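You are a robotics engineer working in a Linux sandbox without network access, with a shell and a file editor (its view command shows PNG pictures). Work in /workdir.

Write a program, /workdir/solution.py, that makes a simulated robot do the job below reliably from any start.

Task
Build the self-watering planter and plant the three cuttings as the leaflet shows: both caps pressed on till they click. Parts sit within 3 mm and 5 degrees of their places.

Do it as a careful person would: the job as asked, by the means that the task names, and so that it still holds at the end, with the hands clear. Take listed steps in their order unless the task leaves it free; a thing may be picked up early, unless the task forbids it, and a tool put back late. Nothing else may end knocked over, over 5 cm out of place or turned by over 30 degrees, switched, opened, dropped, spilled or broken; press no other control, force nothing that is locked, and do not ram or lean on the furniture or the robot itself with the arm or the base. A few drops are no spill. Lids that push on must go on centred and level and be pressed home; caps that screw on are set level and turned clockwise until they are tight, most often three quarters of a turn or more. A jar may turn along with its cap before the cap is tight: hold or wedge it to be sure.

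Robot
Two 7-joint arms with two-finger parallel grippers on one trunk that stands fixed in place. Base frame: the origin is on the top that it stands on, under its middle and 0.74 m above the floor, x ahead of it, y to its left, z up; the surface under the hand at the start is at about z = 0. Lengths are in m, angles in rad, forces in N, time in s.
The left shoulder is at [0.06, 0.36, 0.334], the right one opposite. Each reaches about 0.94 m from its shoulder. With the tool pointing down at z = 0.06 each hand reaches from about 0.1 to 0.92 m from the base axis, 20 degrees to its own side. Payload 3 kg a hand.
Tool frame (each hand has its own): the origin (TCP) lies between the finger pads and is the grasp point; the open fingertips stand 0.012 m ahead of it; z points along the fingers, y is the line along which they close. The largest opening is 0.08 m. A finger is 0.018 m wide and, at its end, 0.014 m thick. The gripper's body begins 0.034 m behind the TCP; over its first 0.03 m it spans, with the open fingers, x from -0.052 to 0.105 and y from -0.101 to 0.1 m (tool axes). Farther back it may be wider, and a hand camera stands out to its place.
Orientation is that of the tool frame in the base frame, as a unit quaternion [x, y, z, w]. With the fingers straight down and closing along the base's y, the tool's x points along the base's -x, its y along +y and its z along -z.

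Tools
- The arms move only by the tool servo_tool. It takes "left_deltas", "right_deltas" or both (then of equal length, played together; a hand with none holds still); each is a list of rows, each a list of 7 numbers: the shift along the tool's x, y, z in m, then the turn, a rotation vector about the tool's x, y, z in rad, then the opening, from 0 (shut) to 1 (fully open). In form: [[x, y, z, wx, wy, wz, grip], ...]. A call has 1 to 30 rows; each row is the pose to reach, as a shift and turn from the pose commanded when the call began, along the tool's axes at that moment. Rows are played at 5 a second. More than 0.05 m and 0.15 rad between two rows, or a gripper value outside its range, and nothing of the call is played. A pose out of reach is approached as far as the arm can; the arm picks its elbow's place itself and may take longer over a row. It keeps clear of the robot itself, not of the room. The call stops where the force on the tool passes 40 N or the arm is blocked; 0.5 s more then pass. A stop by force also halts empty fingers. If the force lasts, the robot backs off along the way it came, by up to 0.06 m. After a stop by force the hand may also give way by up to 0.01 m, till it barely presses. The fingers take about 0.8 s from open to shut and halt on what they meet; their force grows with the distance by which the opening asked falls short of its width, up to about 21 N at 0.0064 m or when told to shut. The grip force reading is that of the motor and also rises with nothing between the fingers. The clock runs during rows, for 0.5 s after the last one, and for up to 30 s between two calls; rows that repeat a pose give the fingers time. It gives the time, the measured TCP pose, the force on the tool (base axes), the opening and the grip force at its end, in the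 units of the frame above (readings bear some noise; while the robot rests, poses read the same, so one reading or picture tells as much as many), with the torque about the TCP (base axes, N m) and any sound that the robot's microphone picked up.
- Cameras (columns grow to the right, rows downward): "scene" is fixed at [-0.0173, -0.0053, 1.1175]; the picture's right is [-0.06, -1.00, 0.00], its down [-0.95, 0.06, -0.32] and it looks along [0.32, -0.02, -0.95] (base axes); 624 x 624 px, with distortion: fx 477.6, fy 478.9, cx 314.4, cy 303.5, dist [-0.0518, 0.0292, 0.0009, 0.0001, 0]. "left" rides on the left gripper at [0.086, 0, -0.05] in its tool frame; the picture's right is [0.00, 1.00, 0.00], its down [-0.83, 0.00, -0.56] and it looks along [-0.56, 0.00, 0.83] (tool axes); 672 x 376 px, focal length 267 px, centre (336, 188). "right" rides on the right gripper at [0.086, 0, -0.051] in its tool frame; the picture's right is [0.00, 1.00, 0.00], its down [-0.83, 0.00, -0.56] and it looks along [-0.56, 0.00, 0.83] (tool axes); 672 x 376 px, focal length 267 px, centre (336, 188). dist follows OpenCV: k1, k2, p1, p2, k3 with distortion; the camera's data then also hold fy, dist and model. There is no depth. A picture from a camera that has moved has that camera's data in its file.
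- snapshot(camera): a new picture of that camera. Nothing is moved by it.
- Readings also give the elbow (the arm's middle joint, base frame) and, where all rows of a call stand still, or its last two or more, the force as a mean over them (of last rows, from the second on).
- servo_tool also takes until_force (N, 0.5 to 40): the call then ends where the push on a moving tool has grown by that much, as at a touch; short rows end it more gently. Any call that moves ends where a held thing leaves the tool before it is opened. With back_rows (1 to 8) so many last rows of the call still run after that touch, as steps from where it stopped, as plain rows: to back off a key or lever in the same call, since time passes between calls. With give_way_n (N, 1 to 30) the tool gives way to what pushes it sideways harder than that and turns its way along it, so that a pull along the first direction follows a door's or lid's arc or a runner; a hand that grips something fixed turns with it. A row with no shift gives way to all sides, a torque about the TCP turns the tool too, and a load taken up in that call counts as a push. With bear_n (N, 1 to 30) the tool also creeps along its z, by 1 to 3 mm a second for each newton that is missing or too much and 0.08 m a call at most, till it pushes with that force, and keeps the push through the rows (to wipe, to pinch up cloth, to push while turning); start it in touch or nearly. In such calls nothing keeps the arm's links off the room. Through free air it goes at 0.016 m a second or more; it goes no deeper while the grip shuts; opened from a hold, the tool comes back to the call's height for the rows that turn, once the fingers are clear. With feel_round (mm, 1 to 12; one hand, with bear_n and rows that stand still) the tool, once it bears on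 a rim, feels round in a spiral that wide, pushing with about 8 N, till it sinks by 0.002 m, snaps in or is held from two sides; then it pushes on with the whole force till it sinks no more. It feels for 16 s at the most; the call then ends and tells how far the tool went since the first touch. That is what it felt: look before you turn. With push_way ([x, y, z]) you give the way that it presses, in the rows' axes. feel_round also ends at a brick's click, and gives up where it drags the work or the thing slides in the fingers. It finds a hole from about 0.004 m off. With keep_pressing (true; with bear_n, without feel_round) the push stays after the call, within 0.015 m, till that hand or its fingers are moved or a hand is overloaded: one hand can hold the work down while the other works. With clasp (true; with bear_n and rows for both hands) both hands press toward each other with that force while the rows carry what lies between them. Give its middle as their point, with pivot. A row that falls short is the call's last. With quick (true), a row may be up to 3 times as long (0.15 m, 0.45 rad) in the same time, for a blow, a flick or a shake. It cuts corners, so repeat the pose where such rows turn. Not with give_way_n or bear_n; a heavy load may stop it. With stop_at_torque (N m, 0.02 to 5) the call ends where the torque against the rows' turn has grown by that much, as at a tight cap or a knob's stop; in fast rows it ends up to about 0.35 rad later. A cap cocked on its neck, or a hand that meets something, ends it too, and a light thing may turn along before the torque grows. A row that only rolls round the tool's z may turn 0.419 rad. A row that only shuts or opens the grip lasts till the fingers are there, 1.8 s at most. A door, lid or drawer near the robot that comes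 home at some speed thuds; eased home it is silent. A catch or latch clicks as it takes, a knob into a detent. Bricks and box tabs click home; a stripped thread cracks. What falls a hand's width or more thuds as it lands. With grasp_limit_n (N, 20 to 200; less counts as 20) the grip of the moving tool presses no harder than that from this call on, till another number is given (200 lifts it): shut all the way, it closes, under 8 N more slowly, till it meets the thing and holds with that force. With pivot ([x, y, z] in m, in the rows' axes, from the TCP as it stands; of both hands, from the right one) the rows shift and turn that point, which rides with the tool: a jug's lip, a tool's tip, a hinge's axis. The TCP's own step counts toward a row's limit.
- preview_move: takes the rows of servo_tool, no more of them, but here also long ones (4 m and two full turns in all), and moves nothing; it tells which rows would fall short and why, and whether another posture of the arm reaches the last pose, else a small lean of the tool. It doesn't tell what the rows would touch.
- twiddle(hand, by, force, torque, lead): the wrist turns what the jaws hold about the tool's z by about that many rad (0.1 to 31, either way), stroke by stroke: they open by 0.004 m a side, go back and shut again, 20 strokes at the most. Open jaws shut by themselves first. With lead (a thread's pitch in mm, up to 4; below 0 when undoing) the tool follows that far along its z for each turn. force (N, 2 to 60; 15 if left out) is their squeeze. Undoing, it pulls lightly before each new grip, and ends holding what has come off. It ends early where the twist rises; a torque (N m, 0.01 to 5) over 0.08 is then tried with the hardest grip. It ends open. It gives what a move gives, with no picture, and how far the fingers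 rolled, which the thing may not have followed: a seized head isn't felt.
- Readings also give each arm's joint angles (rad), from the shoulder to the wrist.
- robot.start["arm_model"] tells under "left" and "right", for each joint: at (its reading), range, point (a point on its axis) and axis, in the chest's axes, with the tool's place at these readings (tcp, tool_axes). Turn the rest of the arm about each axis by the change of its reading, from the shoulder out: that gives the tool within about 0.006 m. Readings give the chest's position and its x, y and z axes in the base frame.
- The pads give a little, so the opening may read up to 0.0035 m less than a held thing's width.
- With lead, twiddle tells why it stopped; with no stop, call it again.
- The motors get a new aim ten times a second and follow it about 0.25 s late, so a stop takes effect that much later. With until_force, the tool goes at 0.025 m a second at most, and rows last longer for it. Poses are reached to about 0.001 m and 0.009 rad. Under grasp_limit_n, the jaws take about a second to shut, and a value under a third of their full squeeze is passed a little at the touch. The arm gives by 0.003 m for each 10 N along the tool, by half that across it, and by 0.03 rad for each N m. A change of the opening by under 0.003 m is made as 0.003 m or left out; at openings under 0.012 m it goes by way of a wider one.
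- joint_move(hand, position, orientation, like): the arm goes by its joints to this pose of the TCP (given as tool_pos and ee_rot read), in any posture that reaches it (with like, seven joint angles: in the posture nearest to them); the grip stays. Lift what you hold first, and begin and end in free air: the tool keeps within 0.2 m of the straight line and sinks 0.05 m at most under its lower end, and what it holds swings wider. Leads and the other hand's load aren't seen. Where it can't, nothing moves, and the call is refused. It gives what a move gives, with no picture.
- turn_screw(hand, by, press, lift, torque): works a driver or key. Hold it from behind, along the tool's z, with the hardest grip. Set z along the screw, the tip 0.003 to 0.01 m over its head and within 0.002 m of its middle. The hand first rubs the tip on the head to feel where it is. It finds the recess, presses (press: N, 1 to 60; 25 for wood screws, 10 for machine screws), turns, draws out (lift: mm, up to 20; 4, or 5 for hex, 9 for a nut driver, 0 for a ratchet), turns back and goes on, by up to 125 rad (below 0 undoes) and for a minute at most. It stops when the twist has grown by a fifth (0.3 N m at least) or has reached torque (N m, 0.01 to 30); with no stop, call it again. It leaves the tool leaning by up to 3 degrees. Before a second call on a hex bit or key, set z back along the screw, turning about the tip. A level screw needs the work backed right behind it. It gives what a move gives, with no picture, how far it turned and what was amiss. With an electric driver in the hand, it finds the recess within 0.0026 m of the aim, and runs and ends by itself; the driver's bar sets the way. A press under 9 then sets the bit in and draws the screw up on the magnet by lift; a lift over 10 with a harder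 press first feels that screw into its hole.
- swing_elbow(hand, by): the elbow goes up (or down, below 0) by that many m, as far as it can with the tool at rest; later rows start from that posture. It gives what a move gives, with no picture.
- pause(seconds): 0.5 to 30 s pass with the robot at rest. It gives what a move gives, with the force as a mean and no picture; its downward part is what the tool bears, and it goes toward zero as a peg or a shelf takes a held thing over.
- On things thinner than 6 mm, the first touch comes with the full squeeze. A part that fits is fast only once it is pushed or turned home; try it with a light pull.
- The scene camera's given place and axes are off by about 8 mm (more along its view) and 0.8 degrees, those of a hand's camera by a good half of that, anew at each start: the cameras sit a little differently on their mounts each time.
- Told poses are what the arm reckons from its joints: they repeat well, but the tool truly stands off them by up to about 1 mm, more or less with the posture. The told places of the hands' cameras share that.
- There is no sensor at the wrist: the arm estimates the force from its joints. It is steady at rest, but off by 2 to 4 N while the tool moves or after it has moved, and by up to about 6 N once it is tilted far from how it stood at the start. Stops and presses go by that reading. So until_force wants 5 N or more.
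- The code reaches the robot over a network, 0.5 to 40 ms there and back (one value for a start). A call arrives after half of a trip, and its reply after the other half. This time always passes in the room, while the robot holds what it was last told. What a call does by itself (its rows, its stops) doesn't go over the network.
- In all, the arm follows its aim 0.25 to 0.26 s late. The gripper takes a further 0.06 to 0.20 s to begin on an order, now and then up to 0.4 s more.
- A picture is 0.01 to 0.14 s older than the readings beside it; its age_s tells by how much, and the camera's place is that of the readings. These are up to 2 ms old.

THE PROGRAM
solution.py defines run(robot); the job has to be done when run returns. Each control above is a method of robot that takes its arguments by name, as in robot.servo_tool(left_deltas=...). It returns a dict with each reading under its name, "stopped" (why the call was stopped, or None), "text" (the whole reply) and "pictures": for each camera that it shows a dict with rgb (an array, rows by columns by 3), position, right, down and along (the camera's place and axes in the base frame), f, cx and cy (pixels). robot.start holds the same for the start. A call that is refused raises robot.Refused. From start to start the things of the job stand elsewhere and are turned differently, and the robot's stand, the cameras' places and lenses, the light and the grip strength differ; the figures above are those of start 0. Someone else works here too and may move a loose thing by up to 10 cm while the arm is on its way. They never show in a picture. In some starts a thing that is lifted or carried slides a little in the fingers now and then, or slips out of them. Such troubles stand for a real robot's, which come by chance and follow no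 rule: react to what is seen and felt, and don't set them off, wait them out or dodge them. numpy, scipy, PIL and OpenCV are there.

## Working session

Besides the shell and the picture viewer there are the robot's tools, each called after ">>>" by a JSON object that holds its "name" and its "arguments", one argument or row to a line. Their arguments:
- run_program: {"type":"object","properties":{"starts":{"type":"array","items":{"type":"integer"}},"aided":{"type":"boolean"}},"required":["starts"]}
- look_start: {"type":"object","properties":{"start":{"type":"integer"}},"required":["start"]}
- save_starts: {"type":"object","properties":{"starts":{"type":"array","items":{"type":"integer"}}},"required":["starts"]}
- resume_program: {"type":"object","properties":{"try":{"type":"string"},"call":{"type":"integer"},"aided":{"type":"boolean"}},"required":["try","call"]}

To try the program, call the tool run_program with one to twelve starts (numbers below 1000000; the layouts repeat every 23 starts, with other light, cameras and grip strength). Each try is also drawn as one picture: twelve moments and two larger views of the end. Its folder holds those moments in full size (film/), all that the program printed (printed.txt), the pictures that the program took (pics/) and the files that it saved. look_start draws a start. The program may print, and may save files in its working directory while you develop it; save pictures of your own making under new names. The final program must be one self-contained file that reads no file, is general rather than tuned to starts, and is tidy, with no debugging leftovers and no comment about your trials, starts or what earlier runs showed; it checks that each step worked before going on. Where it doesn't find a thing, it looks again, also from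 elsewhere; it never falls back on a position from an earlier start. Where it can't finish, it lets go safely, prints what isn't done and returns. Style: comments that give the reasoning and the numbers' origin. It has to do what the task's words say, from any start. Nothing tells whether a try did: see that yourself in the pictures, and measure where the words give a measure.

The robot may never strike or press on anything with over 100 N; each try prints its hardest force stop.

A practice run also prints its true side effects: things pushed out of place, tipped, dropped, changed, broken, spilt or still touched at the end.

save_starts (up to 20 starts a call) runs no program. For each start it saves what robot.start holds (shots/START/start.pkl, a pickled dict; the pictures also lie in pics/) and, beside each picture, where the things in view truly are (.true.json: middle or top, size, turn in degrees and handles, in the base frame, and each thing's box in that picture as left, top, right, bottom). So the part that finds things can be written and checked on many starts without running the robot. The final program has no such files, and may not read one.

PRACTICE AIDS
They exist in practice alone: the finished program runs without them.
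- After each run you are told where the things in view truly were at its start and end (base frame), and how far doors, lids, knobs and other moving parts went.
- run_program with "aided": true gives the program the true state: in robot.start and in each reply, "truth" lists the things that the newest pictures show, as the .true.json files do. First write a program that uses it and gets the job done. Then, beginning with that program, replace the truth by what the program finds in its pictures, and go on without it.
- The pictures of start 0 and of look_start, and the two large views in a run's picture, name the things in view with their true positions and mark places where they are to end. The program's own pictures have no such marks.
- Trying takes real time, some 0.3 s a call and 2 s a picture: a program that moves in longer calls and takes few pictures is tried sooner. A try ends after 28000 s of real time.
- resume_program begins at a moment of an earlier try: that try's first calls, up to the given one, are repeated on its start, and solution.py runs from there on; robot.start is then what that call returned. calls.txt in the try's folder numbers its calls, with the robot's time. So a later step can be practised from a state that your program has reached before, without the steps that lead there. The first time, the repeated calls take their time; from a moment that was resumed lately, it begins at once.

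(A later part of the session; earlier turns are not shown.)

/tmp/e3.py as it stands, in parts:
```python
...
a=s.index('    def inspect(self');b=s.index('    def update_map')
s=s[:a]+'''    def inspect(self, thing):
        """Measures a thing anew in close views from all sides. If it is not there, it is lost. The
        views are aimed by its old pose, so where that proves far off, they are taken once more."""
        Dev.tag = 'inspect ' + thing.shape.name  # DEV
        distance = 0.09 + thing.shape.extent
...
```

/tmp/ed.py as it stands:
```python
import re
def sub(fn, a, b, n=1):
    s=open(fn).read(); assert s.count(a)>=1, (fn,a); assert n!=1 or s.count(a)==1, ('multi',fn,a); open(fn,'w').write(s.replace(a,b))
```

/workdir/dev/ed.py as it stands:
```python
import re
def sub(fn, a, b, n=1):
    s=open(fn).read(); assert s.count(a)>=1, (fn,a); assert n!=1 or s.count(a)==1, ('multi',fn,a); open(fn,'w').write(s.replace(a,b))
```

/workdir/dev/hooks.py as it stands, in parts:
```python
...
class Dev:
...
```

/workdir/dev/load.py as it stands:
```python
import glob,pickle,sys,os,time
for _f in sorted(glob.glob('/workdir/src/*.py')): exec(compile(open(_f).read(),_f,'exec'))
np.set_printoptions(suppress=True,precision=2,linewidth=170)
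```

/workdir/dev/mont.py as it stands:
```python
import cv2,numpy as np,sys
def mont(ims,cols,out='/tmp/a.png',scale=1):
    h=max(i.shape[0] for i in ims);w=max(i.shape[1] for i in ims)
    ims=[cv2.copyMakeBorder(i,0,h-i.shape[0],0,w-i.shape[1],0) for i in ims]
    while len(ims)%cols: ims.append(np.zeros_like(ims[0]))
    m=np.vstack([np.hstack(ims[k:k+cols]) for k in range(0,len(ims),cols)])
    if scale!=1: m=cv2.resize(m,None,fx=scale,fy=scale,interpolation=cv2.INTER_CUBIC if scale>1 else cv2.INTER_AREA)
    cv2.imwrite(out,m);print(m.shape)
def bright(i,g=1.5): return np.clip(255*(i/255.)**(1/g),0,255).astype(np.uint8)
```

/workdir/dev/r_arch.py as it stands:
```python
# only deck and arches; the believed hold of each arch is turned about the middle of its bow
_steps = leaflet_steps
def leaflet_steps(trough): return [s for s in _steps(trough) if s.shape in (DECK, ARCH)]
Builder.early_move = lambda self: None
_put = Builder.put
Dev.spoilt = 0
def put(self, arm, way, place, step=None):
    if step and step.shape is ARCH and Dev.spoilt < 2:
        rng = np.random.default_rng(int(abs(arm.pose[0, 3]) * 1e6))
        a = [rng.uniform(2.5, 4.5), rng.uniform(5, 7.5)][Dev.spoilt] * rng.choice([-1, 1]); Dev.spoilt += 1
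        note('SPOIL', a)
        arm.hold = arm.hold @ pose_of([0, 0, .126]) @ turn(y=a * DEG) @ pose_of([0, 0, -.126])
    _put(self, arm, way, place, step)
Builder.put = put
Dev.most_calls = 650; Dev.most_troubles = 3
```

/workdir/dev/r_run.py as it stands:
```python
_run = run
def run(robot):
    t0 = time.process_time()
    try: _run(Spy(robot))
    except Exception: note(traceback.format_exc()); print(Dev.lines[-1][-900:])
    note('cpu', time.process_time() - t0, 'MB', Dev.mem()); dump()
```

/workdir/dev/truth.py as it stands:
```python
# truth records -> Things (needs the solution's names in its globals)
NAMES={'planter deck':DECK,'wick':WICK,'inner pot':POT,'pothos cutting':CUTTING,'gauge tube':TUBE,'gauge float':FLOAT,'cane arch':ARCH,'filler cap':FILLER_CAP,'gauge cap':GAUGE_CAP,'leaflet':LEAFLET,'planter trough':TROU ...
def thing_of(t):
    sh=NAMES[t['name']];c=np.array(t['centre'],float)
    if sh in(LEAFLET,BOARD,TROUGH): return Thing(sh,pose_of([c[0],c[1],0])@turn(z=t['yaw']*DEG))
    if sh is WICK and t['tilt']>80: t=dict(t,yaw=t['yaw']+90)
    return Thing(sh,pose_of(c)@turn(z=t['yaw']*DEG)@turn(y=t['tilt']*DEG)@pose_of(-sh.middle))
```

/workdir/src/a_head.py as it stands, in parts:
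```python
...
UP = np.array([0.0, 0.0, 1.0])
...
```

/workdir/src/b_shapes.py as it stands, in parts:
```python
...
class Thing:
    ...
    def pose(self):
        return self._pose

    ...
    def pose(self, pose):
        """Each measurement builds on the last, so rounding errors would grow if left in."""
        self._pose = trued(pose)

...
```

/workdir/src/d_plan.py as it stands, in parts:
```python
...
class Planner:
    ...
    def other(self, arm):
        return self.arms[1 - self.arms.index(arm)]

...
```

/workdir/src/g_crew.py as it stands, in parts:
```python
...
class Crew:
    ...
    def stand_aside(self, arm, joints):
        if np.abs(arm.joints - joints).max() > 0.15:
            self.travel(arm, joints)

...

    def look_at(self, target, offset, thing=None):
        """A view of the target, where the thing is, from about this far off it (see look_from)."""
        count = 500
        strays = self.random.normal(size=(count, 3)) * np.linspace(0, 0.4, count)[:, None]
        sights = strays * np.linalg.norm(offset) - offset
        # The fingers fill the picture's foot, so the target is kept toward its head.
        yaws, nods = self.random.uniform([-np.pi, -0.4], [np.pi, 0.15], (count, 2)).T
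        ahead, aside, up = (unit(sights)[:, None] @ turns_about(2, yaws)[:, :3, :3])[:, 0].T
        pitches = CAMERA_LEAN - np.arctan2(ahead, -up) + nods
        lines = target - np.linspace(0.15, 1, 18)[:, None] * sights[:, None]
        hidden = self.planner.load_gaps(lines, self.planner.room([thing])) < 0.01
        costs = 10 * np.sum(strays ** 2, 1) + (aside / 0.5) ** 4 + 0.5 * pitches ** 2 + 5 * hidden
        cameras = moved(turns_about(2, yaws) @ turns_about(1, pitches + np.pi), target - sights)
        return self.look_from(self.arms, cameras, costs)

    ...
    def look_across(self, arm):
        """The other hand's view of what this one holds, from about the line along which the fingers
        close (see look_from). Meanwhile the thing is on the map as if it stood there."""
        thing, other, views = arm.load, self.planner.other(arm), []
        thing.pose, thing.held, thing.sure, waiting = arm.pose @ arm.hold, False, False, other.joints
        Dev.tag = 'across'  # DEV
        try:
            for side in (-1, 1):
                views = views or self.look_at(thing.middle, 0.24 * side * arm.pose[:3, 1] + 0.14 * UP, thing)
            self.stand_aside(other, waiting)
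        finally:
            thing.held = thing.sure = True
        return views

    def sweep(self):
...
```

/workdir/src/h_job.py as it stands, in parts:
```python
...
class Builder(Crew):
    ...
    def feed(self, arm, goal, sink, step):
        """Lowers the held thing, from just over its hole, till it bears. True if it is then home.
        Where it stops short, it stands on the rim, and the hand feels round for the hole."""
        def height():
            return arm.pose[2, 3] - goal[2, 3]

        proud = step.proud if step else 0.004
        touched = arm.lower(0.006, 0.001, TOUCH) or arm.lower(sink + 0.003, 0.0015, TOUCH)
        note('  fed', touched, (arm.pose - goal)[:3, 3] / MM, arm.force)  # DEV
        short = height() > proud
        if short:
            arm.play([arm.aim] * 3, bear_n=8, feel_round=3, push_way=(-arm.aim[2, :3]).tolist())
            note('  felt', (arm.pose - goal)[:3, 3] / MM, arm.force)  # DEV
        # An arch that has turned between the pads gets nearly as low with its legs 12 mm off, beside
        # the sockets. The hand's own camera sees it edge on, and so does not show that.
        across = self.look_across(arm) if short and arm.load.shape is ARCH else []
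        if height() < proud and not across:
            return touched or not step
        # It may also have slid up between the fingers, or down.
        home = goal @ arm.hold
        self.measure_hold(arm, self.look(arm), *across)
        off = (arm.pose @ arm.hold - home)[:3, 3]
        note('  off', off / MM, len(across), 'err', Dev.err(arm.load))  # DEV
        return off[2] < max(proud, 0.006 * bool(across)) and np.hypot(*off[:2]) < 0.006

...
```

```bash
cd /workdir; for s in 2 3 9 8; do echo == $s; awk '/SPOIL/{p=1} p' runs/048_start$s/log.txt | grep "SPOIL\|fed\|felt\|off\|early\|TROUBLE\|STOP\|no view\|view cost\|TRUE\|hold [37]" | awk '/PLAN/{next} {print}' | cut -c1-150 | sed 's/  */ /g' | head -42; done
```

```text
== 2
[311s #225] SPOIL -3.32
[327s #237] fed True [ 1.1 0.3 22. ] [-1.3 0.2 2.4]
[333s #238] STOP servo_tool stopped in row 3 (left hand): it sank and bears again, or is held from two sides; the commanded pose is now the measured o
[333s #238] felt [ 3. -1. 0.4] [-1.8 1.6 2.6]
[333s #238] view cost 24.59
[355s #254] off [ 0.5 -4.2 0.3] 1 err [ 0.2 -0.8 -0.4] tilt 1.1/1 yaw -90.2/90.0
[361s #258] TRUE ([0.343, 0.305, 0.153], [0.065, 0.24], 1, 90.0) 2.00
[370s #263] refed [ 0.3 -0.7 -0.1] [-0.7 0.5 3.1]
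[376s #267] TRUE ([0.34, 0.306, 0.153], [0.065, 0.24], 1, 90.0) 1.68
[385s #272] refed [-0.2 0.5 -0.7] [-0.8 0. 2.1]
[391s #276] TRUE ([0.343, 0.306, 0.153], [0.065, 0.24], 1, 90.0) 2.00
[400s #281] refed [-0. -0.5 -0.9] [-0.4 0.6 2.4]
[405s #285] TRUE ([0.343, 0.306, 0.153], [0.065, 0.24], 1, 90.0) 2.31
[422s #294] refed [ 0.5 0.3 -1.5] [-0.7 -0.5 1.6]
[428s #298] TRUE ([0.34, 0.306, 0.153], [0.065, 0.24], 1, 90.0) 1.80
[453s #315] SPOIL 6.48
[467s #326] fed True [ 1.1 -0.1 4.1] [0.6 1.5 0.5]
[484s #327] felt [0.5 1.6 3. ] [-0.9 0.6 7.5]
[484s #327] view cost 1.44
[500s #338] hold 3.00 0.70 531 [ 0.3 -0. -1.3] [ 0. 3. -0.1] err [ 0.1 1.9 -0. ] tilt 2.8/7 yaw -91.0/-91.0
[500s #338] hold 7.00 0.87 558 [-2.7 0.1 -1.8] [-0.1 6.6 -0.3] err [-0.3 -0.3 0.5] tilt 6.3/7 yaw -90.8/-91.0
[500s #338] off [ 0.8 -14.4 5.8] 1 err [-0.3 -0.3 0.5] tilt 6.3/7 yaw -90.8/-91.0
[512s #347] fed True [ 1.1 -0.2 0.3] [0.7 1.4 1.2]
[518s #351] TRUE ([0.34, 0.166, 0.153], [0.065, 0.24], 1, -90.0) 2.00
[528s #356] refed [ 0. 1.2 -0.4] [0.2 1.9 0.4]
[534s #360] TRUE ([0.343, 0.165, 0.153], [0.065, 0.24], 1, -90.0) 1.29
[543s #365] refed [-0.2 -0.3 -0.6] [ 0.8 1.7 -1.9]
[549s #369] TRUE ([0.343, 0.166, 0.153], [0.065, 0.24], 1, -90.0) 1.47
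[558s #374] refed [-0.6 0.2 0.1] [2.2 2. 0.9]
[564s #378] TRUE ([0.343, 0.166, 0.153], [0.065, 0.24], 1, -90.0) 1.08
[566s #379] view cost 0.78
[571s #383] view cost 0.26
[576s #387] view cost 0.68
[582s #392] view cost 2.29
== 3
[323s #229] SPOIL 3.93
[338s #241] fed True [ 1.2 0.3 21.9] [ 1. -0.3 0.6]
[342s #242] STOP servo_tool stopped in row 3 (right hand): it sank and bears again, or is held from two sides; the commanded pose is now the measured 
[342s #242] felt [1.6 0.6 1. ] [ 1.2 -0.6 0.3]
[342s #242] view cost 1.50
[354s #251] off [-0.3 -2.6 0.5] 1 err [ 0.7 -1.1 -0.9] tilt 1.5/2 yaw -89.7/90.0
[360s #255] TRUE ([0.342, 0.004, 0.153], [0.065, 0.24], 1, 90.0) 1.06
[382s #270] SPOIL 5.16
[395s #281] fed True [-0.1 -0.6 21.7] [-0.5 -0.2 0.8]
[406s #282] STOP servo_tool stopped in row 3 (right hand): it sank and bears again, or is held from two sides; the commanded pose is now the measured 
[406s #282] felt [-2.7 -1.7 -0.5] [ 0.5 -0.3 1.5]
[406s #282] view cost 1.07
[420s #291] off [ 1.2 -2.8 -0.1] 1 err [ 0.8 -1. -0.7] tilt 1.3/1 yaw -90.5/-90.0
[426s #295] TRUE ([0.337, -0.136, 0.153], [0.065, 0.24], 3, -90.0) 3.70
[436s #300] refed [ 0.4 0.7 -0.6] [0.5 0.5 0.6]
[442s #304] TRUE ([0.343, -0.136, 0.153], [0.065, 0.24], 1, -90.0) 1.72
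[451s #309] refed [0.4 0.2 0.8] [ 0.8 -1. 1.4]
[456s #313] TRUE ([0.34, -0.135, 0.153], [0.065, 0.24], 0, -90.0) 0.85
[458s #314] view cost 0.34
[465s #319] view cost 1.69
[478s #327] view cost 1.85
[487s #333] view cost 0.26
== 9
[335s #235] SPOIL -4.37
[349s #246] fed True [-0.7 0.6 22.7] [0.4 0.6 3.3]
[359s #247] STOP servo_tool stopped in row 3 (right hand): it sank and bears again, or is held from two sides; the commanded pose is now the measured 
[359s #247] felt [ 2.3 2.4 -0.5] [-0.9 1.3 3.1]
[359s #247] view cost 1.78
[373s #256] off [ 0.3 0.4 -0.2] 1 err [ 0.6 0.3 -0.7] tilt 0.7/1 yaw -90.0/-90.0
[379s #260] TRUE ([0.291, 0.005, 0.153], [0.065, 0.24], 1, -90.0) 0.98
[401s #275] SPOIL -6.72
[419s #288] fed True [-0.2 -0.4 4. ] [-2.7 1.5 2.4]
[436s #289] felt [0.9 0.2 2.7] [-1.1 1.1 8.2]
[436s #289] view cost 1.10
[450s #298] hold 3.00 0.78 547 [-3.6 -0. -1.1] [-1.2 4.6 -0.3] err [-0.6 0.6 -1. ] tilt 4.3/6 yaw 90.5/91.0
[450s #298] hold 7.00 0.92 564 [-4.9 -0. -1.3] [-1.2 5.9 -0.2] err [-0.5 0.1 -0.9] tilt 5.5/6 yaw 90.5/91.0
[450s #298] off [ -1.9 -11. 4. ] 1 err [-0.5 0.1 -0.9] tilt 5.5/6 yaw 90.5/91.0
[462s #307] fed True [ 0.6 -0. -0.7] [-0.6 2. 1.5]
[467s #311] TRUE ([0.292, -0.135, 0.153], [0.065, 0.24], 1, 90.0) 1.19
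[469s #312] view cost 0.20
[473s #315] view cost 0.24
[478s #319] view cost 1.75
[488s #326] view cost 1.88
[519s #343] refed [ 0.4 -1.2 0.1] [ 1.5 -2.9 2. ]
[525s #347] TRUE ([0.287, -0.135, 0.153], [0.065, 0.24], 2, 90.0) 3.02
[544s #357] refed [ 0.6 0.1 -1.3] [-0.3 -2. 0.9]
[550s #361] TRUE ([0.29, -0.135, 0.153], [0.065, 0.24], 0, 90.0) 0.35
[552s #362] view cost 1.24
[560s #368] view cost 1.83
[569s #374] view cost 0.47
[575s #378] view cost 0.57
== 8
[331s #235] SPOIL 2.73
[346s #246] fed True [0.2 0.1 0.4] [ 1.6 -0.7 0.8]
[352s #250] TRUE ([0.344, 0.106, 0.153], [0.065, 0.24], 3, -90.0) 4.23
[363s #255] refed [-0.2 0.5 0.4] [ 0.8 -0.2 -0.4]
[368s #259] TRUE ([0.339, 0.105, 0.153], [0.065, 0.24], 1, -90.0) 1.45
[378s #264] refed [-0.9 -0.2 -0.7] [0.7 0.7 0.8]
[384s #268] TRUE ([0.341, 0.105, 0.153], [0.065, 0.24], 0, -90.0) 1.54
[392s #273] refed [1.1 0.4 0. ] [ 1.2 0.5 -0.6]
[398s #277] TRUE ([0.342, 0.106, 0.153], [0.065, 0.24], 1, -90.0) 1.21
[421s #293] SPOIL 7.46
[439s #306] fed True [ 1.1 -0.1 4.2] [ 0.2 0.9 -0.2]
[456s #307] felt [0.5 1.7 2.7] [0.9 0.1 5.4]
[456s #307] view cost 1.25
[470s #316] hold 3.00 0.70 527 [ 2.6 -0. -0.7] [-0.8 -1.5 -0.4] err [-0.5 -2.9 -0.7] tilt 1.8/6 yaw 89.5/90.0
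[470s #316] hold 7.00 0.90 550 [ 6.2 0. -0.6] [-1. -5.7 -0.7] err [-0.9 -0.3 -0.1] tilt 6.0/6 yaw 89.7/90.0
[470s #316] off [-1. 12.8 4.5] 1 err [-0.9 -0.3 -0.1] tilt 6.0/6 yaw 89.7/90.0
[478s #324] fed True [ 0.1 -0.1 19.9] [1.9 0.2 0.3]
[494s #325] STOP servo_tool stopped in row 3 (right hand): it sank and bears again, or is held from two sides; the commanded pose is now the measured 
[494s #325] felt [ 1.3 0.2 -1.2] [-0.5 -0.1 0.5]
[494s #325] view cost 1.49
[508s #334] off [ 0.3 0.9 -0.4] 1 err [-1. 0.5 -0.9] tilt 0.4/0 yaw 90.8/91.0
[514s #338] TRUE ([0.341, -0.035, 0.152], [0.065, 0.24], 0, 90.0) 0.73
[516s #339] view cost 0.52
[523s #344] view cost 1.71
[535s #352] view cost 1.52
[544s #358] view cost 0.48
```

```bash
cd /workdir && cat > /tmp/e2.py <<'E'
from ed import sub
h, g = 'src/h_job.py', 'src/g_crew.py'
sub(g, '''    def look_at(self, target, offset, thing=None):
        """A view of the target, where the thing is, from about this far off it (see look_from)."""
        count = 500
        strays = self.random.normal(size=(count, 3)) * np.linspace(0, 0.4, count)[:, None]
        sights = strays * np.linalg.norm(offset) - offset
''', '''    def look_at(self, target, offsets, thing=None):
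        """A view of the target, where the thing is, from about one of these offsets (see look_from)."""
        count = 500
        offsets = np.resize(offsets, (count, 3))
        strays = self.random.normal(size=(count, 3)) * np.linspace(0, 0.4, count)[:, None]
        sights = strays * np.linalg.norm(offsets[0]) - offsets
''')
sub(g, '''        thing, other, views = arm.load, self.planner.other(arm), []
        thing.pose, thing.held, thing.sure, waiting = arm.pose @ arm.hold, False, False, other.joints
        Dev.tag = 'across'  # DEV
        try:
            for side in (-1, 1):
                views = views or self.look_at(thing.middle, 0.24 * side * arm.pose[:3, 1] + 0.14 * UP, thing)
            self.stand_aside(other, waiting)
        finally:
            thing.held = thing.sure = True
        return views
''', '''        thing, other = arm.load, self.planner.other(arm)
        thing.pose, thing.held, thing.sure, waiting = arm.pose @ arm.hold, False, False, other.joints
        Dev.tag = 'across'  # DEV
        try:
            views = self.look_at(thing.middle, np.outer([-0.24, 0.24], arm.pose[:3, 1]) + 0.14 * UP, thing)
            self.stand_aside(other, waiting)
            return views
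        finally:
            thing.held = thing.sure = True
''')
sub(h, '''        # It may also have slid up between the fingers, or down.
''', '''        # It may also have slid up between the fingers, or down. Two cameras may differ by 3 mm.
''')
sub(h, "return off[2] < max(proud, 0.006 * bool(across)) and np.hypot(*off[:2]) < 0.006", "return off[2] < proud + 0.003 * len(across) and np.hypot(*off[:2]) < 0.007")
E
./py /tmp/e2.py
cat > /tmp/m2.py <<'E'
import sys,glob,json,cv2,numpy as np,os
run=sys.argv[1]; lo,hi=int(sys.argv[2]),int(sys.argv[3]); tgt=np.array([0.19,0.31,0.12])
fs=[f for f in sorted(glob.glob(f'/workdir/runs/{run}/pics/*.png'),key=lambda f:int(os.path.basename(f).split('_')[0])) if lo<=int(os.path.basename(f).split('_')[0])<=hi and 'scene' not in f]
keep=[]
for f in fs:
    d=json.load(open(f[:-4]+'.json')); v=tgt-np.array(d['position']); n=np.linalg.norm(v)
    if n<0.4 and v@np.array(d['along'])/n>0.93: keep.append(f)
print(len(fs),len(keep))
keep=[keep[int(i)] for i in np.linspace(0,len(keep)-1,20)]
ims=[]
for f in keep:
    im=cv2.resize(cv2.imread(f),None,fx=.6,fy=.6,interpolation=cv2.INTER_AREA)
    cv2.putText(im,os.path.basename(f)[:-4],(3,12),0,0.45,(0,255,255),1); ims.append(im)
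cv2.imwrite('/tmp/a.png',np.vstack([np.hstack(ims[i:i+4]) for i in range(0,20,4)]))
E
./py /tmp/m2.py 046_start255 700 5200
```

```text
710 86
```

View /tmp/a.png

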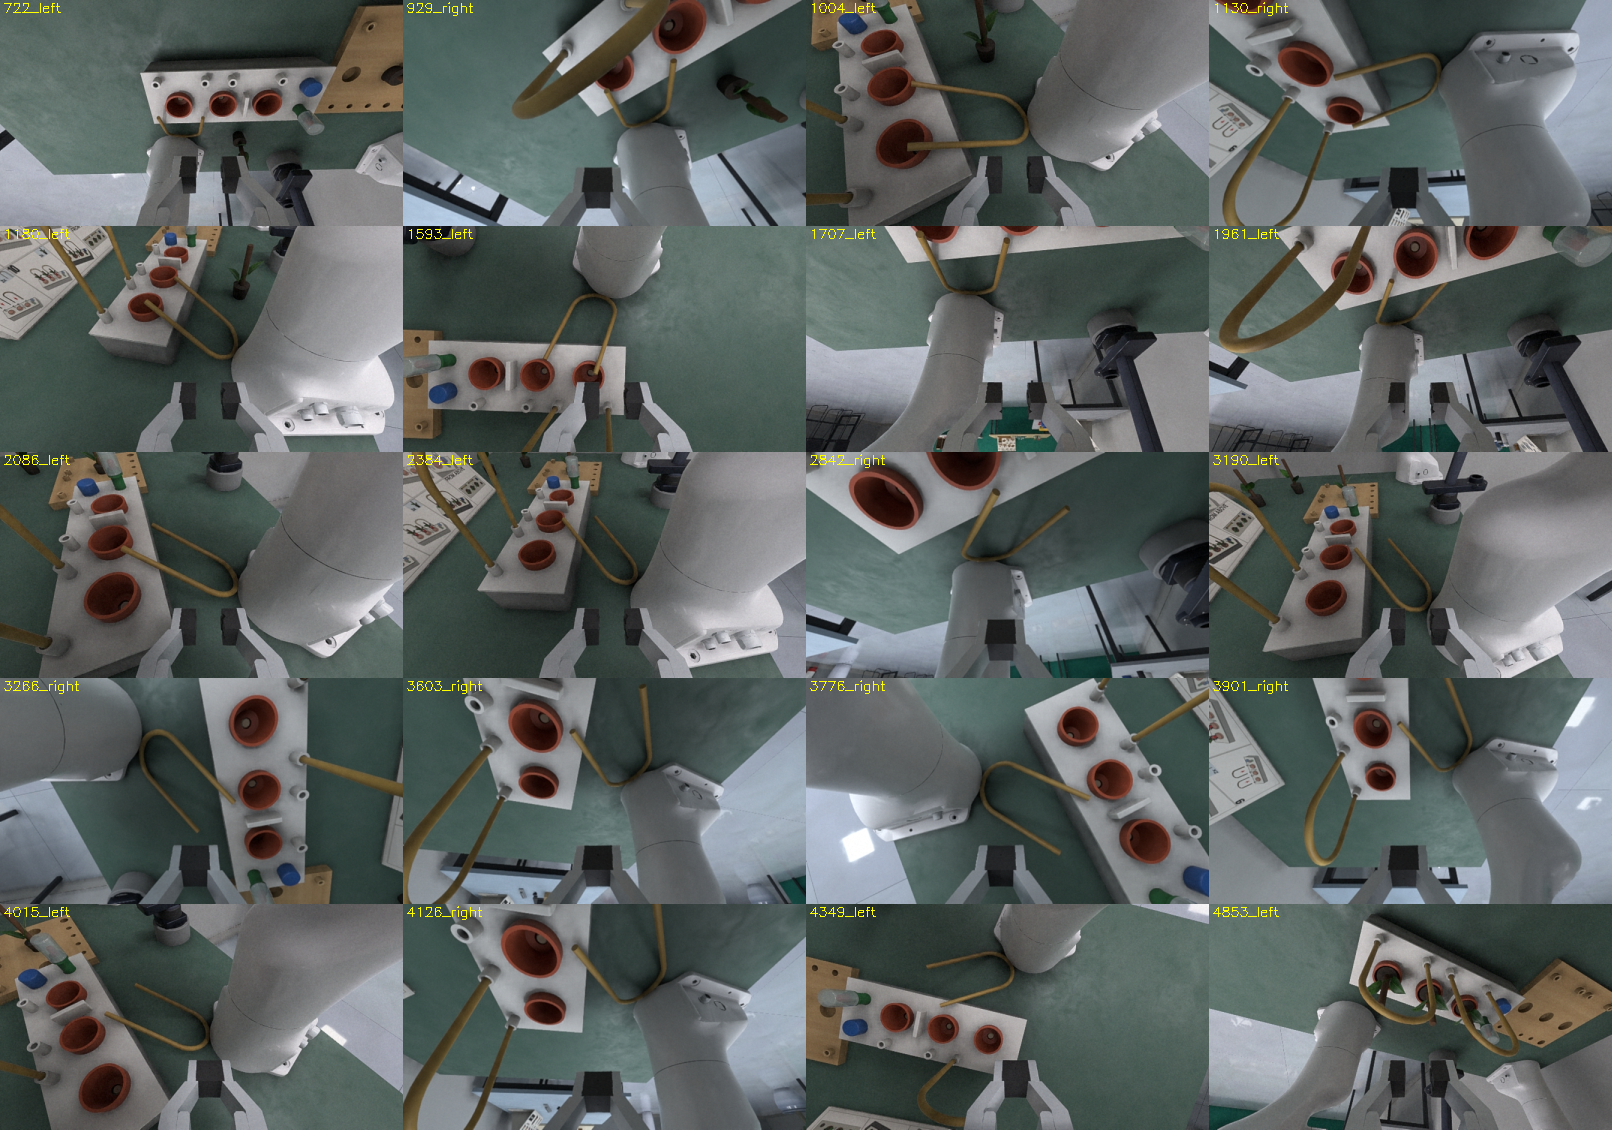

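```bash
cd /workdir && ./build dev/r_arch.py dev/r_run.py
```

```text
2739 solution.py
```

>>> {"name": "run_program", "arguments": {
  "starts": [25,5,13,20],
  "aided": true
}}

```text
start 25: the program ran to its end; ended at 567 s after 391 calls; force stops 0; side effects: none; picture: runs/049_start25/film.png
truly, at the start (base frame, m): planter deck middle [0.4, 0.496, 0.018], turned 0.0 degrees; wick middle [0.132, -0.057, 0.018], turned -101.0 degrees; inner pot middle [0.414, 0.262, 0.02], turned 30.0 degrees; pothos cutting middle [0.128, 0.163, 0.06], turned -4.0 degrees; wick middle [0.539, -0.087, 0.018], turned 0.0 degrees; inner pot middle [0.422, 0.38, 0.02], turned -178.0 degrees; pothos cutting middle [0.321, -0.146, 0.065], turned -5.0 degrees; wick middle [0.07, -0.228, 0.018], turned 77.0 degrees; inner pot middle [0.489, 0.081, 0.02], turned -166.0 degrees; pothos cutting middle [0.534, -0.259, 0.06], turned 145.0 degrees; gauge tube middle [0.098, 0.042, 0.048], turned 172.0 degrees; gauge float middle [0.235, -0.19, 0.058], turned -90.0 degrees; cane arch middle [0.415, -0.083, 0.092], turned -90.0 degrees; cane arch middle [0.415, -0.208, 0.092], turned -90.0 degrees; filler cap middle [0.339, 0.637, 0.01], turned -70.0 degrees; leaflet middle [0.652, 0.174, 0.133], turned -88.0 degrees
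truly, at the end (base frame, m): planter deck middle [0.295, 0.2, 0.071], turned -90.0 degrees; wick middle [0.132, -0.057, 0.018], turned -101.0 degrees; inner pot middle [0.414, 0.262, 0.02], turned 30.0 degrees; pothos cutting middle [0.128, 0.163, 0.06], turned -4.0 degrees; wick middle [0.539, -0.087, 0.018], turned 0.0 degrees; inner pot middle [0.422, 0.38, 0.02], turned -178.0 degrees; pothos cutting middle [0.321, -0.146, 0.065], turned -5.0 degrees; wick middle [0.07, -0.228, 0.018], turned 77.0 degrees; inner pot middle [0.489, 0.081, 0.02], turned -166.0 degrees; pothos cutting middle [0.534, -0.259, 0.06], turned 145.0 degrees; gauge tube middle [0.098, 0.042, 0.048], turned 172.0 degrees; gauge float middle [0.235, -0.19, 0.058], turned -90.0 degrees; cane arch middle [0.342, 0.304, 0.152], turned 90.0 degrees; cane arch middle [0.34, 0.164, 0.153], turned -90.0 degrees; filler cap middle [0.339, 0.637, 0.01], turned -70.0 degrees; gauge cap middle [0.191, 0.631, 0.015], turned 144.0 degrees
The planter is built and planted.

start 5: the program ran to its end; ended at 621 s after 401 calls; force stops 0; side effects: none; picture: runs/049_start5/film.png
truly, at the start (base frame, m): planter deck middle [0.395, 0.382, 0.018], turned -1.0 degrees; wick middle [0.395, 0.017, 0.018], turned 106.0 degrees; pothos cutting middle [0.497, -0.102, 0.06], turned -60.0 degrees; wick middle [0.181, 0.147, 0.018], turned -123.0 degrees; inner pot middle [0.115, 0.176, 0.02], turned -54.0 degrees; pothos cutting middle [0.358, -0.42, 0.06], turned -168.0 degrees; wick middle [0.094, -0.215, 0.018], turned -93.0 degrees; inner pot middle [0.486, -0.004, 0.02], turned 147.0 degrees; pothos cutting middle [0.526, -0.319, 0.06], turned -129.0 degrees; gauge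 tube middle [0.275, -0.382, 0.048], turned -100.0 degrees; gauge float middle [0.235, -0.29, 0.058], turned -90.0 degrees; cane arch middle [0.415, -0.182, 0.092], turned -90.0 degrees; cane arch middle [0.415, -0.307, 0.092], turned -90.0 degrees; gauge cap middle [0.435, 0.175, 0.015], turned -147.0 degrees; leaflet middle [0.663, 0.049, 0.133], turned -90.0 degrees; parts board middle [0.33, -0.245, 0.015], turned -90.0 degrees
truly, at the end (base frame, m): planter deck middle [0.295, 0.101, 0.071], turned -90.0 degrees; wick middle [0.395, 0.017, 0.018], turned 106.0 degrees; inner pot middle [0.282, 0.521, 0.02], turned 61.0 degrees; pothos cutting middle [0.497, -0.102, 0.06], turned -60.0 degrees; wick middle [0.181, 0.147, 0.018], turned -123.0 degrees; inner pot middle [0.115, 0.176, 0.02], turned -54.0 degrees; pothos cutting middle [0.358, -0.42, 0.06], turned -168.0 degrees; wick middle [0.094, -0.215, 0.018], turned -93.0 degrees; inner pot middle [0.486, -0.004, 0.02], turned 147.0 degrees; pothos cutting middle [0.526, -0.319, 0.06], turned -129.0 degrees; gauge tube middle [0.275, -0.382, 0.048], turned -100.0 degrees; gauge float middle [0.235, -0.29, 0.058], turned -90.0 degrees; cane arch middle [0.341, 0.205, 0.152], turned -90.0 degrees; cane arch middle [0.34, 0.065, 0.152], turned -90.0 degrees; filler cap middle [0.489, 0.53, 0.01], turned -30.0 degrees; gauge cap middle [0.435, 0.175, 0.015], turned -147.0 degrees
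The planter is built and planted.

start 13: the program ran to its end; ended at 588 s after 384 calls; force stops 0; side effects: none; picture: runs/049_start13/film.png
truly, at the start (base frame, m): planter deck middle [0.316, 0.409, 0.018], turned 7.0 degrees; wick middle [0.137, 0.114, 0.018], turned -69.0 degrees; inner pot middle [0.417, 0.272, 0.02], turned 60.0 degrees; pothos cutting middle [0.321, -0.161, 0.065], turned -20.0 degrees; wick middle [0.189, -0.076, 0.018], turned 165.0 degrees; inner pot middle [0.459, 0.142, 0.02], turned -114.0 degrees; pothos cutting middle [0.087, -0.149, 0.06], turned 136.0 degrees; wick middle [0.118, -0.246, 0.018], turned -86.0 degrees; inner pot middle [0.471, 0.007, 0.02], turned 131.0 degrees; pothos cutting middle [0.52, -0.189, 0.06], turned 87.0 degrees; gauge tube middle [0.304, -0.416, 0.048], turned 53.0 degrees; gauge float middle [0.235, -0.29, 0.058], turned -90.0 degrees; cane arch middle [0.415, -0.182, 0.092], turned -90.0 degrees; cane arch middle [0.415, -0.307, 0.092], turned -90.0 degrees; filler cap middle [0.335, 0.572, 0.01], turned -152.0 degrees; gauge cap middle [0.075, 0.171, 0.015], turned -71.0 degrees
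truly, at the end (base frame, m): planter deck middle [0.296, 0.099, 0.071], turned -90.0 degrees; wick middle [0.137, 0.114, 0.018], turned -69.0 degrees; inner pot middle [0.417, 0.272, 0.02], turned 60.0 degrees; pothos cutting middle [0.321, -0.161, 0.065], turned -20.0 degrees; wick middle [0.189, -0.076, 0.018], turned 165.0 degrees; inner pot middle [0.459, 0.142, 0.02], turned -114.0 degrees; pothos cutting middle [0.087, -0.149, 0.06], turned 136.0 degrees; wick middle [0.118, -0.246, 0.018], turned -86.0 degrees; inner pot middle [0.471, 0.007, 0.02], turned 131.0 degrees; pothos cutting middle [0.52, -0.189, 0.06], turned 87.0 degrees; gauge tube middle [0.304, -0.416, 0.048], turned 53.0 degrees; gauge float middle [0.235, -0.29, 0.058], turned -90.0 degrees; cane arch middle [0.342, 0.204, 0.152], turned -90.0 degrees; cane arch middle [0.342, 0.064, 0.152], turned -90.0 degrees; filler cap middle [0.335, 0.572, 0.01], turned -152.0 degrees; gauge cap middle [0.075, 0.171, 0.015], turned -71.0 degrees
The planter is built and planted.

start 20: the program ran to its end; ended at 580 s after 388 calls; force stops 0; side effects: none; picture: runs/049_start20/film.png
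truly, at the start (base frame, m): planter deck middle [0.343, 0.468, 0.018], turned 2.0 degrees; wick middle [0.127, 0.135, 0.018], turned 107.0 degrees; inner pot middle [0.416, 0.275, 0.02], turned 0.0 degrees; pothos cutting middle [0.499, 0.094, 0.06], turned 101.0 degrees; wick middle [0.161, -0.021, 0.018], turned -29.0 degrees; inner pot middle [0.132, 0.206, 0.02], turned 81.0 degrees; pothos cutting middle [0.526, -0.135, 0.06], turned 114.0 degrees; wick middle [0.145, 0.055, 0.018], turned 56.0 degrees; inner pot middle [0.413, 0.118, 0.02], turned 57.0 degrees; pothos cutting middle [0.3, -0.341, 0.06], turned 29.0 degrees; gauge tube middle [0.056, -0.159, 0.048], turned 121.0 degrees; gauge float middle [0.235, -0.19, 0.058], turned -90.0 degrees; cane arch middle [0.415, -0.083, 0.092], turned -90.0 degrees; cane arch middle [0.415, -0.208, 0.092], turned -90.0 degrees; filler cap middle [0.328, 0.582, 0.01], turned 28.0 degrees; gauge cap middle [0.21, 0.59, 0.015], turned -133.0 degrees
truly, at the end (base frame, m): planter deck middle [0.295, 0.2, 0.071], turned -90.0 degrees; wick middle [0.127, 0.135, 0.018], turned 107.0 degrees; inner pot middle [0.416, 0.275, 0.02], turned 0.0 degrees; pothos cutting middle [0.499, 0.094, 0.06], turned 101.0 degrees; wick middle [0.161, -0.021, 0.018], turned -29.0 degrees; inner pot middle [0.132, 0.206, 0.02], turned 81.0 degrees; pothos cutting middle [0.526, -0.135, 0.06], turned 114.0 degrees; wick middle [0.145, 0.055, 0.018], turned 56.0 degrees; inner pot middle [0.413, 0.118, 0.02], turned 57.0 degrees; pothos cutting middle [0.3, -0.341, 0.06], turned 29.0 degrees; gauge tube middle [0.056, -0.159, 0.048], turned 121.0 degrees; gauge float middle [0.235, -0.19, 0.058], turned -90.0 degrees; cane arch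 middle [0.342, 0.305, 0.152], turned 90.0 degrees; cane arch middle [0.341, 0.165, 0.152], turned -90.0 degrees; filler cap middle [0.328, 0.582, 0.01], turned 28.0 degrees; gauge cap middle [0.21, 0.59, 0.015], turned -133.0 degrees
The planter is built and planted.
```

```bash
cd /workdir; for s in 25 5 13 20; do echo == $s; awk '/SPOIL/{p=1} p' runs/049_start$s/log.txt | grep -v "sank and bears" | grep -A1 "SPOIL\| fed\|felt\| off \|early\|TROUBLE\|STOP\|no view" | grep "SPOIL\| fed\|felt\| off \|early\|TROUBLE\|STOP\|no view\|view cost" | cut -c1-150 | sed 's/  */ /g' | head -30; done
```

```text
== 25
[313s #229] SPOIL 3.64
[328s #241] fed True [ 0.1 -1. 22.3] [ 0.3 -0.1 3.3]
[336s #242] felt [-2.7 -0.5 -0. ] [0.6 0.8 1.8]
[336s #242] view cost 6.30
[346s #249] off [-2.3 3.7 0. ] 1 err [ 0.6 1.1 -0.6] tilt 1.4/1 yaw -90.3/90.0
[392s #279] SPOIL -7.08
[409s #290] fed True [0.2 0.2 4.3] [0.8 0.5 1.2]
[426s #291] felt [-1.6 1.4 3.3] [ 1.3 -0.6 6.7]
[426s #291] view cost 1.69
[440s #302] off [ 0.4 -0.2 3.7] 1 err [ 1.1 -5.1 -1.3] tilt 0.9/6 yaw -90.5/-90.0
[523s #362] fed True [ 0.4 0.2 -1.4] [-1.1 0.6 1.4]
== 5
[338s #233] SPOIL -2.71
[355s #245] fed True [-0.3 0.5 0.3] [-0.6 0.2 0.9]
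[384s #265] SPOIL -6.96
[396s #275] fed True [ 0.8 -0.9 23.6] [-1.6 0.4 1.7]
[413s #276] felt [-1.2 -0.4 21.6] [-0.2 -2.1 8.5]
[413s #276] view cost 1.52
[425s #285] off [ 0.8 -2.1 22.2] 1 err [-1. 2.4 -1.7] tilt 0.8/4 yaw 90.0/-90.0
[433s #293] fed True [ 0.3 0.6 21.1] [-0.4 0. 0.1]
[450s #294] felt [-0.5 0.6 -3.2] [0.1 0.5 1.4]
[450s #294] view cost 1.69
[463s #303] off [-0.4 -3.1 0.5] 1 err [-0.8 -0.2 -0.5] tilt 2.2/2 yaw 90.5/-90.0
== 13
[376s #259] SPOIL 4.42
[388s #269] fed True [ 0.8 0.6 22.5] [-0.2 0.3 -0.8]
[400s #270] felt [ 4.1 3.4 -0.9] [-1.9 1.3 1.9]
[400s #270] view cost 1.54
[416s #281] off [-0.2 -0.2 -0.3] 1 err [ 0.3 0.7 -0.6] tilt 1.6/2 yaw 89.9/-90.0
[493s #328] SPOIL 5.14
[508s #339] fed True [0.6 0.4 3.3] [1. 1.8 2.7]
[525s #340] felt [-0.9 2.3 1.8] [0.4 2.6 7.7]
[525s #340] view cost 1.41
[538s #349] off [ 4.6 11.8 2.8] 1 err [-1.4 0.5 -0.6] tilt 4.2/4 yaw 90.1/-92.0
[550s #358] fed True [-0.2 0.5 -0.5] [0.7 2.8 0.8]
== 20
[346s #245] SPOIL -2.71
[361s #257] fed True [ 0.5 -0.2 22.2] [ 1.3 -1.1 -0.1]
[368s #258] felt [-1.8 -1.4 0.2] [ 2.4 -0.3 0.8]
[368s #258] view cost 3.31
[377s #265] off [-0.8 0.4 -0. ] 1 err [-0.6 -0.4 -0.7] tilt 0.4/1 yaw 90.0/90.0
[423s #295] SPOIL 6.48
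[438s #306] fed True [0. 0.5 4.1] [-0.2 0.4 -0.7]
[455s #307] felt [0.4 2.4 2.3] [-1.2 2.5 7.6]
[455s #307] view cost 1.97
[470s #318] off [-2.8 12. 4.1] 1 err [-0. 0. 0.3] tilt 5.4/5 yaw 91.1/-89.0
[482s #327] fed True [ 0.1 0.4 -0.2] [-1.8 -1.3 1. ]
```

```bash
cd /workdir && grep -A3 "#30[12]\]" runs/049_start25/log.txt | cut -c1-170 | head -12; grep "#28[45]\]" runs/049_start5/log.txt | cut -c1-170; cat dev/show.py | head -40; ./py dev/show.py 49 25 across 1
```

```text
[440s #302]   hold 0.50 0.64 528 [ 0.   0.1 -0.5] [0.7 0.5 0.3] err [ 1.1 -5.1 -1.3] tilt 0.9/6 yaw -90.5/-90.0
[440s #302]   hold 3.00 0.62 537 [ 1.8  0.1 -0.7] [ 0.8 -1.8  0.4] err [ 1.2 -3.5 -0.9] tilt 2.1/6 yaw -90.6/-90.0
[440s #302]   hold 7.00 0.61 537 [ 1.5  0.1 -0.7] [ 0.8 -1.5  0.4] err [ 1.3 -3.8 -1. ] tilt 1.9/6 yaw -90.6/-90.0
[440s #302]   off [ 0.4 -0.2  3.7] 1 err [ 1.1 -5.1 -1.3] tilt 0.9/6 yaw -90.5/-90.0
[446s #306]   sits cane arch 0.65 293 0.60181653 [1.  0.8 3.9] 3.25 err [  1.5 -15.2   3.2] tilt 3.2/2 yaw -90.9/-91.0
[446s #306]   TRUE ([0.339, 0.184, 0.153], [0.065, 0.24], 2, -91.0) 0.91
[449s #308]   view cost 1.03
[425s #285]   hold 0.50 0.65 572 [ 0.2  0.  -0.4] [0.6 0.5 0.2] err [-1.   2.4 -1.7] tilt 0.8/4 yaw 90.0/-90.0
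[425s #285]   hold 3.00 0.66 578 [-1.2  0.  -1.4] [0.5 2.8 0. ] err [-1.1  0.7 -0.7] tilt 2.7/4 yaw 90.1/-90.0
[425s #285]   hold 7.00 0.70 639 [-2.8  0.2 -1.3] [4.1 4.2 1.1] err [ 4.1  0.1 -0.5] tilt 6.0/4 yaw 89.5/-90.0
[425s #285]   off [ 0.8 -2.1 22.2] 1 err [-1.   2.4 -1.7] tilt 0.8/4 yaw 90.0/-90.0
# ./py dev/show.py run start tagsubstr|#n,n [scale] [x0,y0,x1,y1] : views with the model edges of the map as it was at the NEXT view
from rv import *
r=(int(sys.argv[1]),int(sys.argv[2]));key=sys.argv[3];sc=int(sys.argv[4]) if len(sys.argv)>4 else 2
box=tuple(map(int,sys.argv[5].split(','))) if len(sys.argv)>5 and sys.argv[5]!='-' else None
cols=int(sys.argv[6]) if len(sys.argv)>6 else 3
V,A,T=run_views(r,err=True);ims=[]
for k,v in enumerate(V):
    if (key[0]=='#' and str(v.n) in key[1:].split(',')) or (key[0]!='#' and key in v.tag):
        v.arm.camera_error=v.e['err']
        th=[t for t in v.things if not t.held]
        if v.held:
            nx=V[k+1].e if k+1<len(V) and V[k+1].e['held'] else v.e
            th.append(Thing(v.held.shape,v.tool@nx['hold']))
        im=draw(v,[] if os.environ.get('RAW') else [t for t in th if t.shape not in(LEAFLET,)],sc,box);cv2.putText(im,f'{v.n} {v.tag}',(3,14),0,.5,(0,255,255));ims.append(im)
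mont(ims,cols)
(752, 2016, 3)
```

```bash
cd /workdir && cat dev/rv.py; grep -n "def mont" -A8 dev/*.py | head -12; RAW=1 ./py dev/show.py 49 25 across 1 - 2
```

```text
# load the views of a run
from load import *
from mont import *
from oldviews import draw,ortho
exec(open('/workdir/dev/truth.py').read())
SH={s.name:s for s in NAMES.values()}
class FA:
    def __init__(s,side): s.side=side;s.gains=np.ones(3,np.float32);s.camera_error=np.eye(4);s.width=.08;s.pose=np.eye(4);s.hold=np.eye(4);s.mount=pose_of([.0863,.0003,-.0506],np.array([[0,1,0],[-.8261,0,-.5635],[-.5635,0,.8261]]).T)
def rundir(r): return glob.glob(f"/workdir/runs/{int(r):03d}_*" if isinstance(r,int) else f"/workdir/runs/{r[0]:03d}_start{r[1]}")[0]
def run_views(r,tags=None,err=False):
    D=rundir(r);d=pickle.load(open(D+'/dev.pkl','rb'));A={s:FA(s) for s in('left','right')};V=[]
    F=sorted((f for f in glob.glob(D+'/pics/*.png') if not os.path.basename(f).startswith('000') and 'scene' not in f),key=lambda f:int(os.path.basename(f).split('_')[0]))[-len(d['views']):]
    for e,f in zip(d['views'],F):
        if tags and not any(t in e['tag'] for t in tags): continue
        a=A[e['side']];a.width=e['width'];a.hold=e['hold'];a.mount=e.get('mount',a.mount)
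        if err: a.camera_error=e['err']
        if 'gains' in e: a.gains=e['gains']
        pic=dict(e['pic'],rgb=cv2.imread(f)[...,::-1].copy())
        v=View(a,pic,e['balls'],e['held'] and Thing(SH[e['held']],np.eye(4)));v.e=e;v.tag=e['tag'];v.n=e['n'];V.append(v)
        v.things=[]
        for n,p,f,h in e['things']: t=Thing(SH[n],p);t.fitted=f;t.held=h;v.things.append(t)
    return V,A,[thing_of(t) for t in d['truth']]
dev/mont.py:2:def mont(ims,cols,out='/tmp/a.png',scale=1):
dev/mont.py-3-    h=max(i.shape[0] for i in ims);w=max(i.shape[1] for i in ims)
dev/mont.py-4-    ims=[cv2.copyMakeBorder(i,0,h-i.shape[0],0,w-i.shape[1],0) for i in ims]
dev/mont.py-5-    while len(ims)%cols: ims.append(np.zeros_like(ims[0]))
dev/mont.py-6-    m=np.vstack([np.hstack(ims[k:k+cols]) for k in range(0,len(ims),cols)])
dev/mont.py-7-    if scale!=1: m=cv2.resize(m,None,fx=scale,fy=scale,interpolation=cv2.INTER_CUBIC if scale>1 else cv2.INTER_AREA)
dev/mont.py-8-    cv2.imwrite(out,m);print(m.shape)
dev/mont.py-9-def bright(i,g=1.5): return np.clip(255*(i/255.)**(1/g),0,255).astype(np.uint8)
(752, 1344, 3)
```

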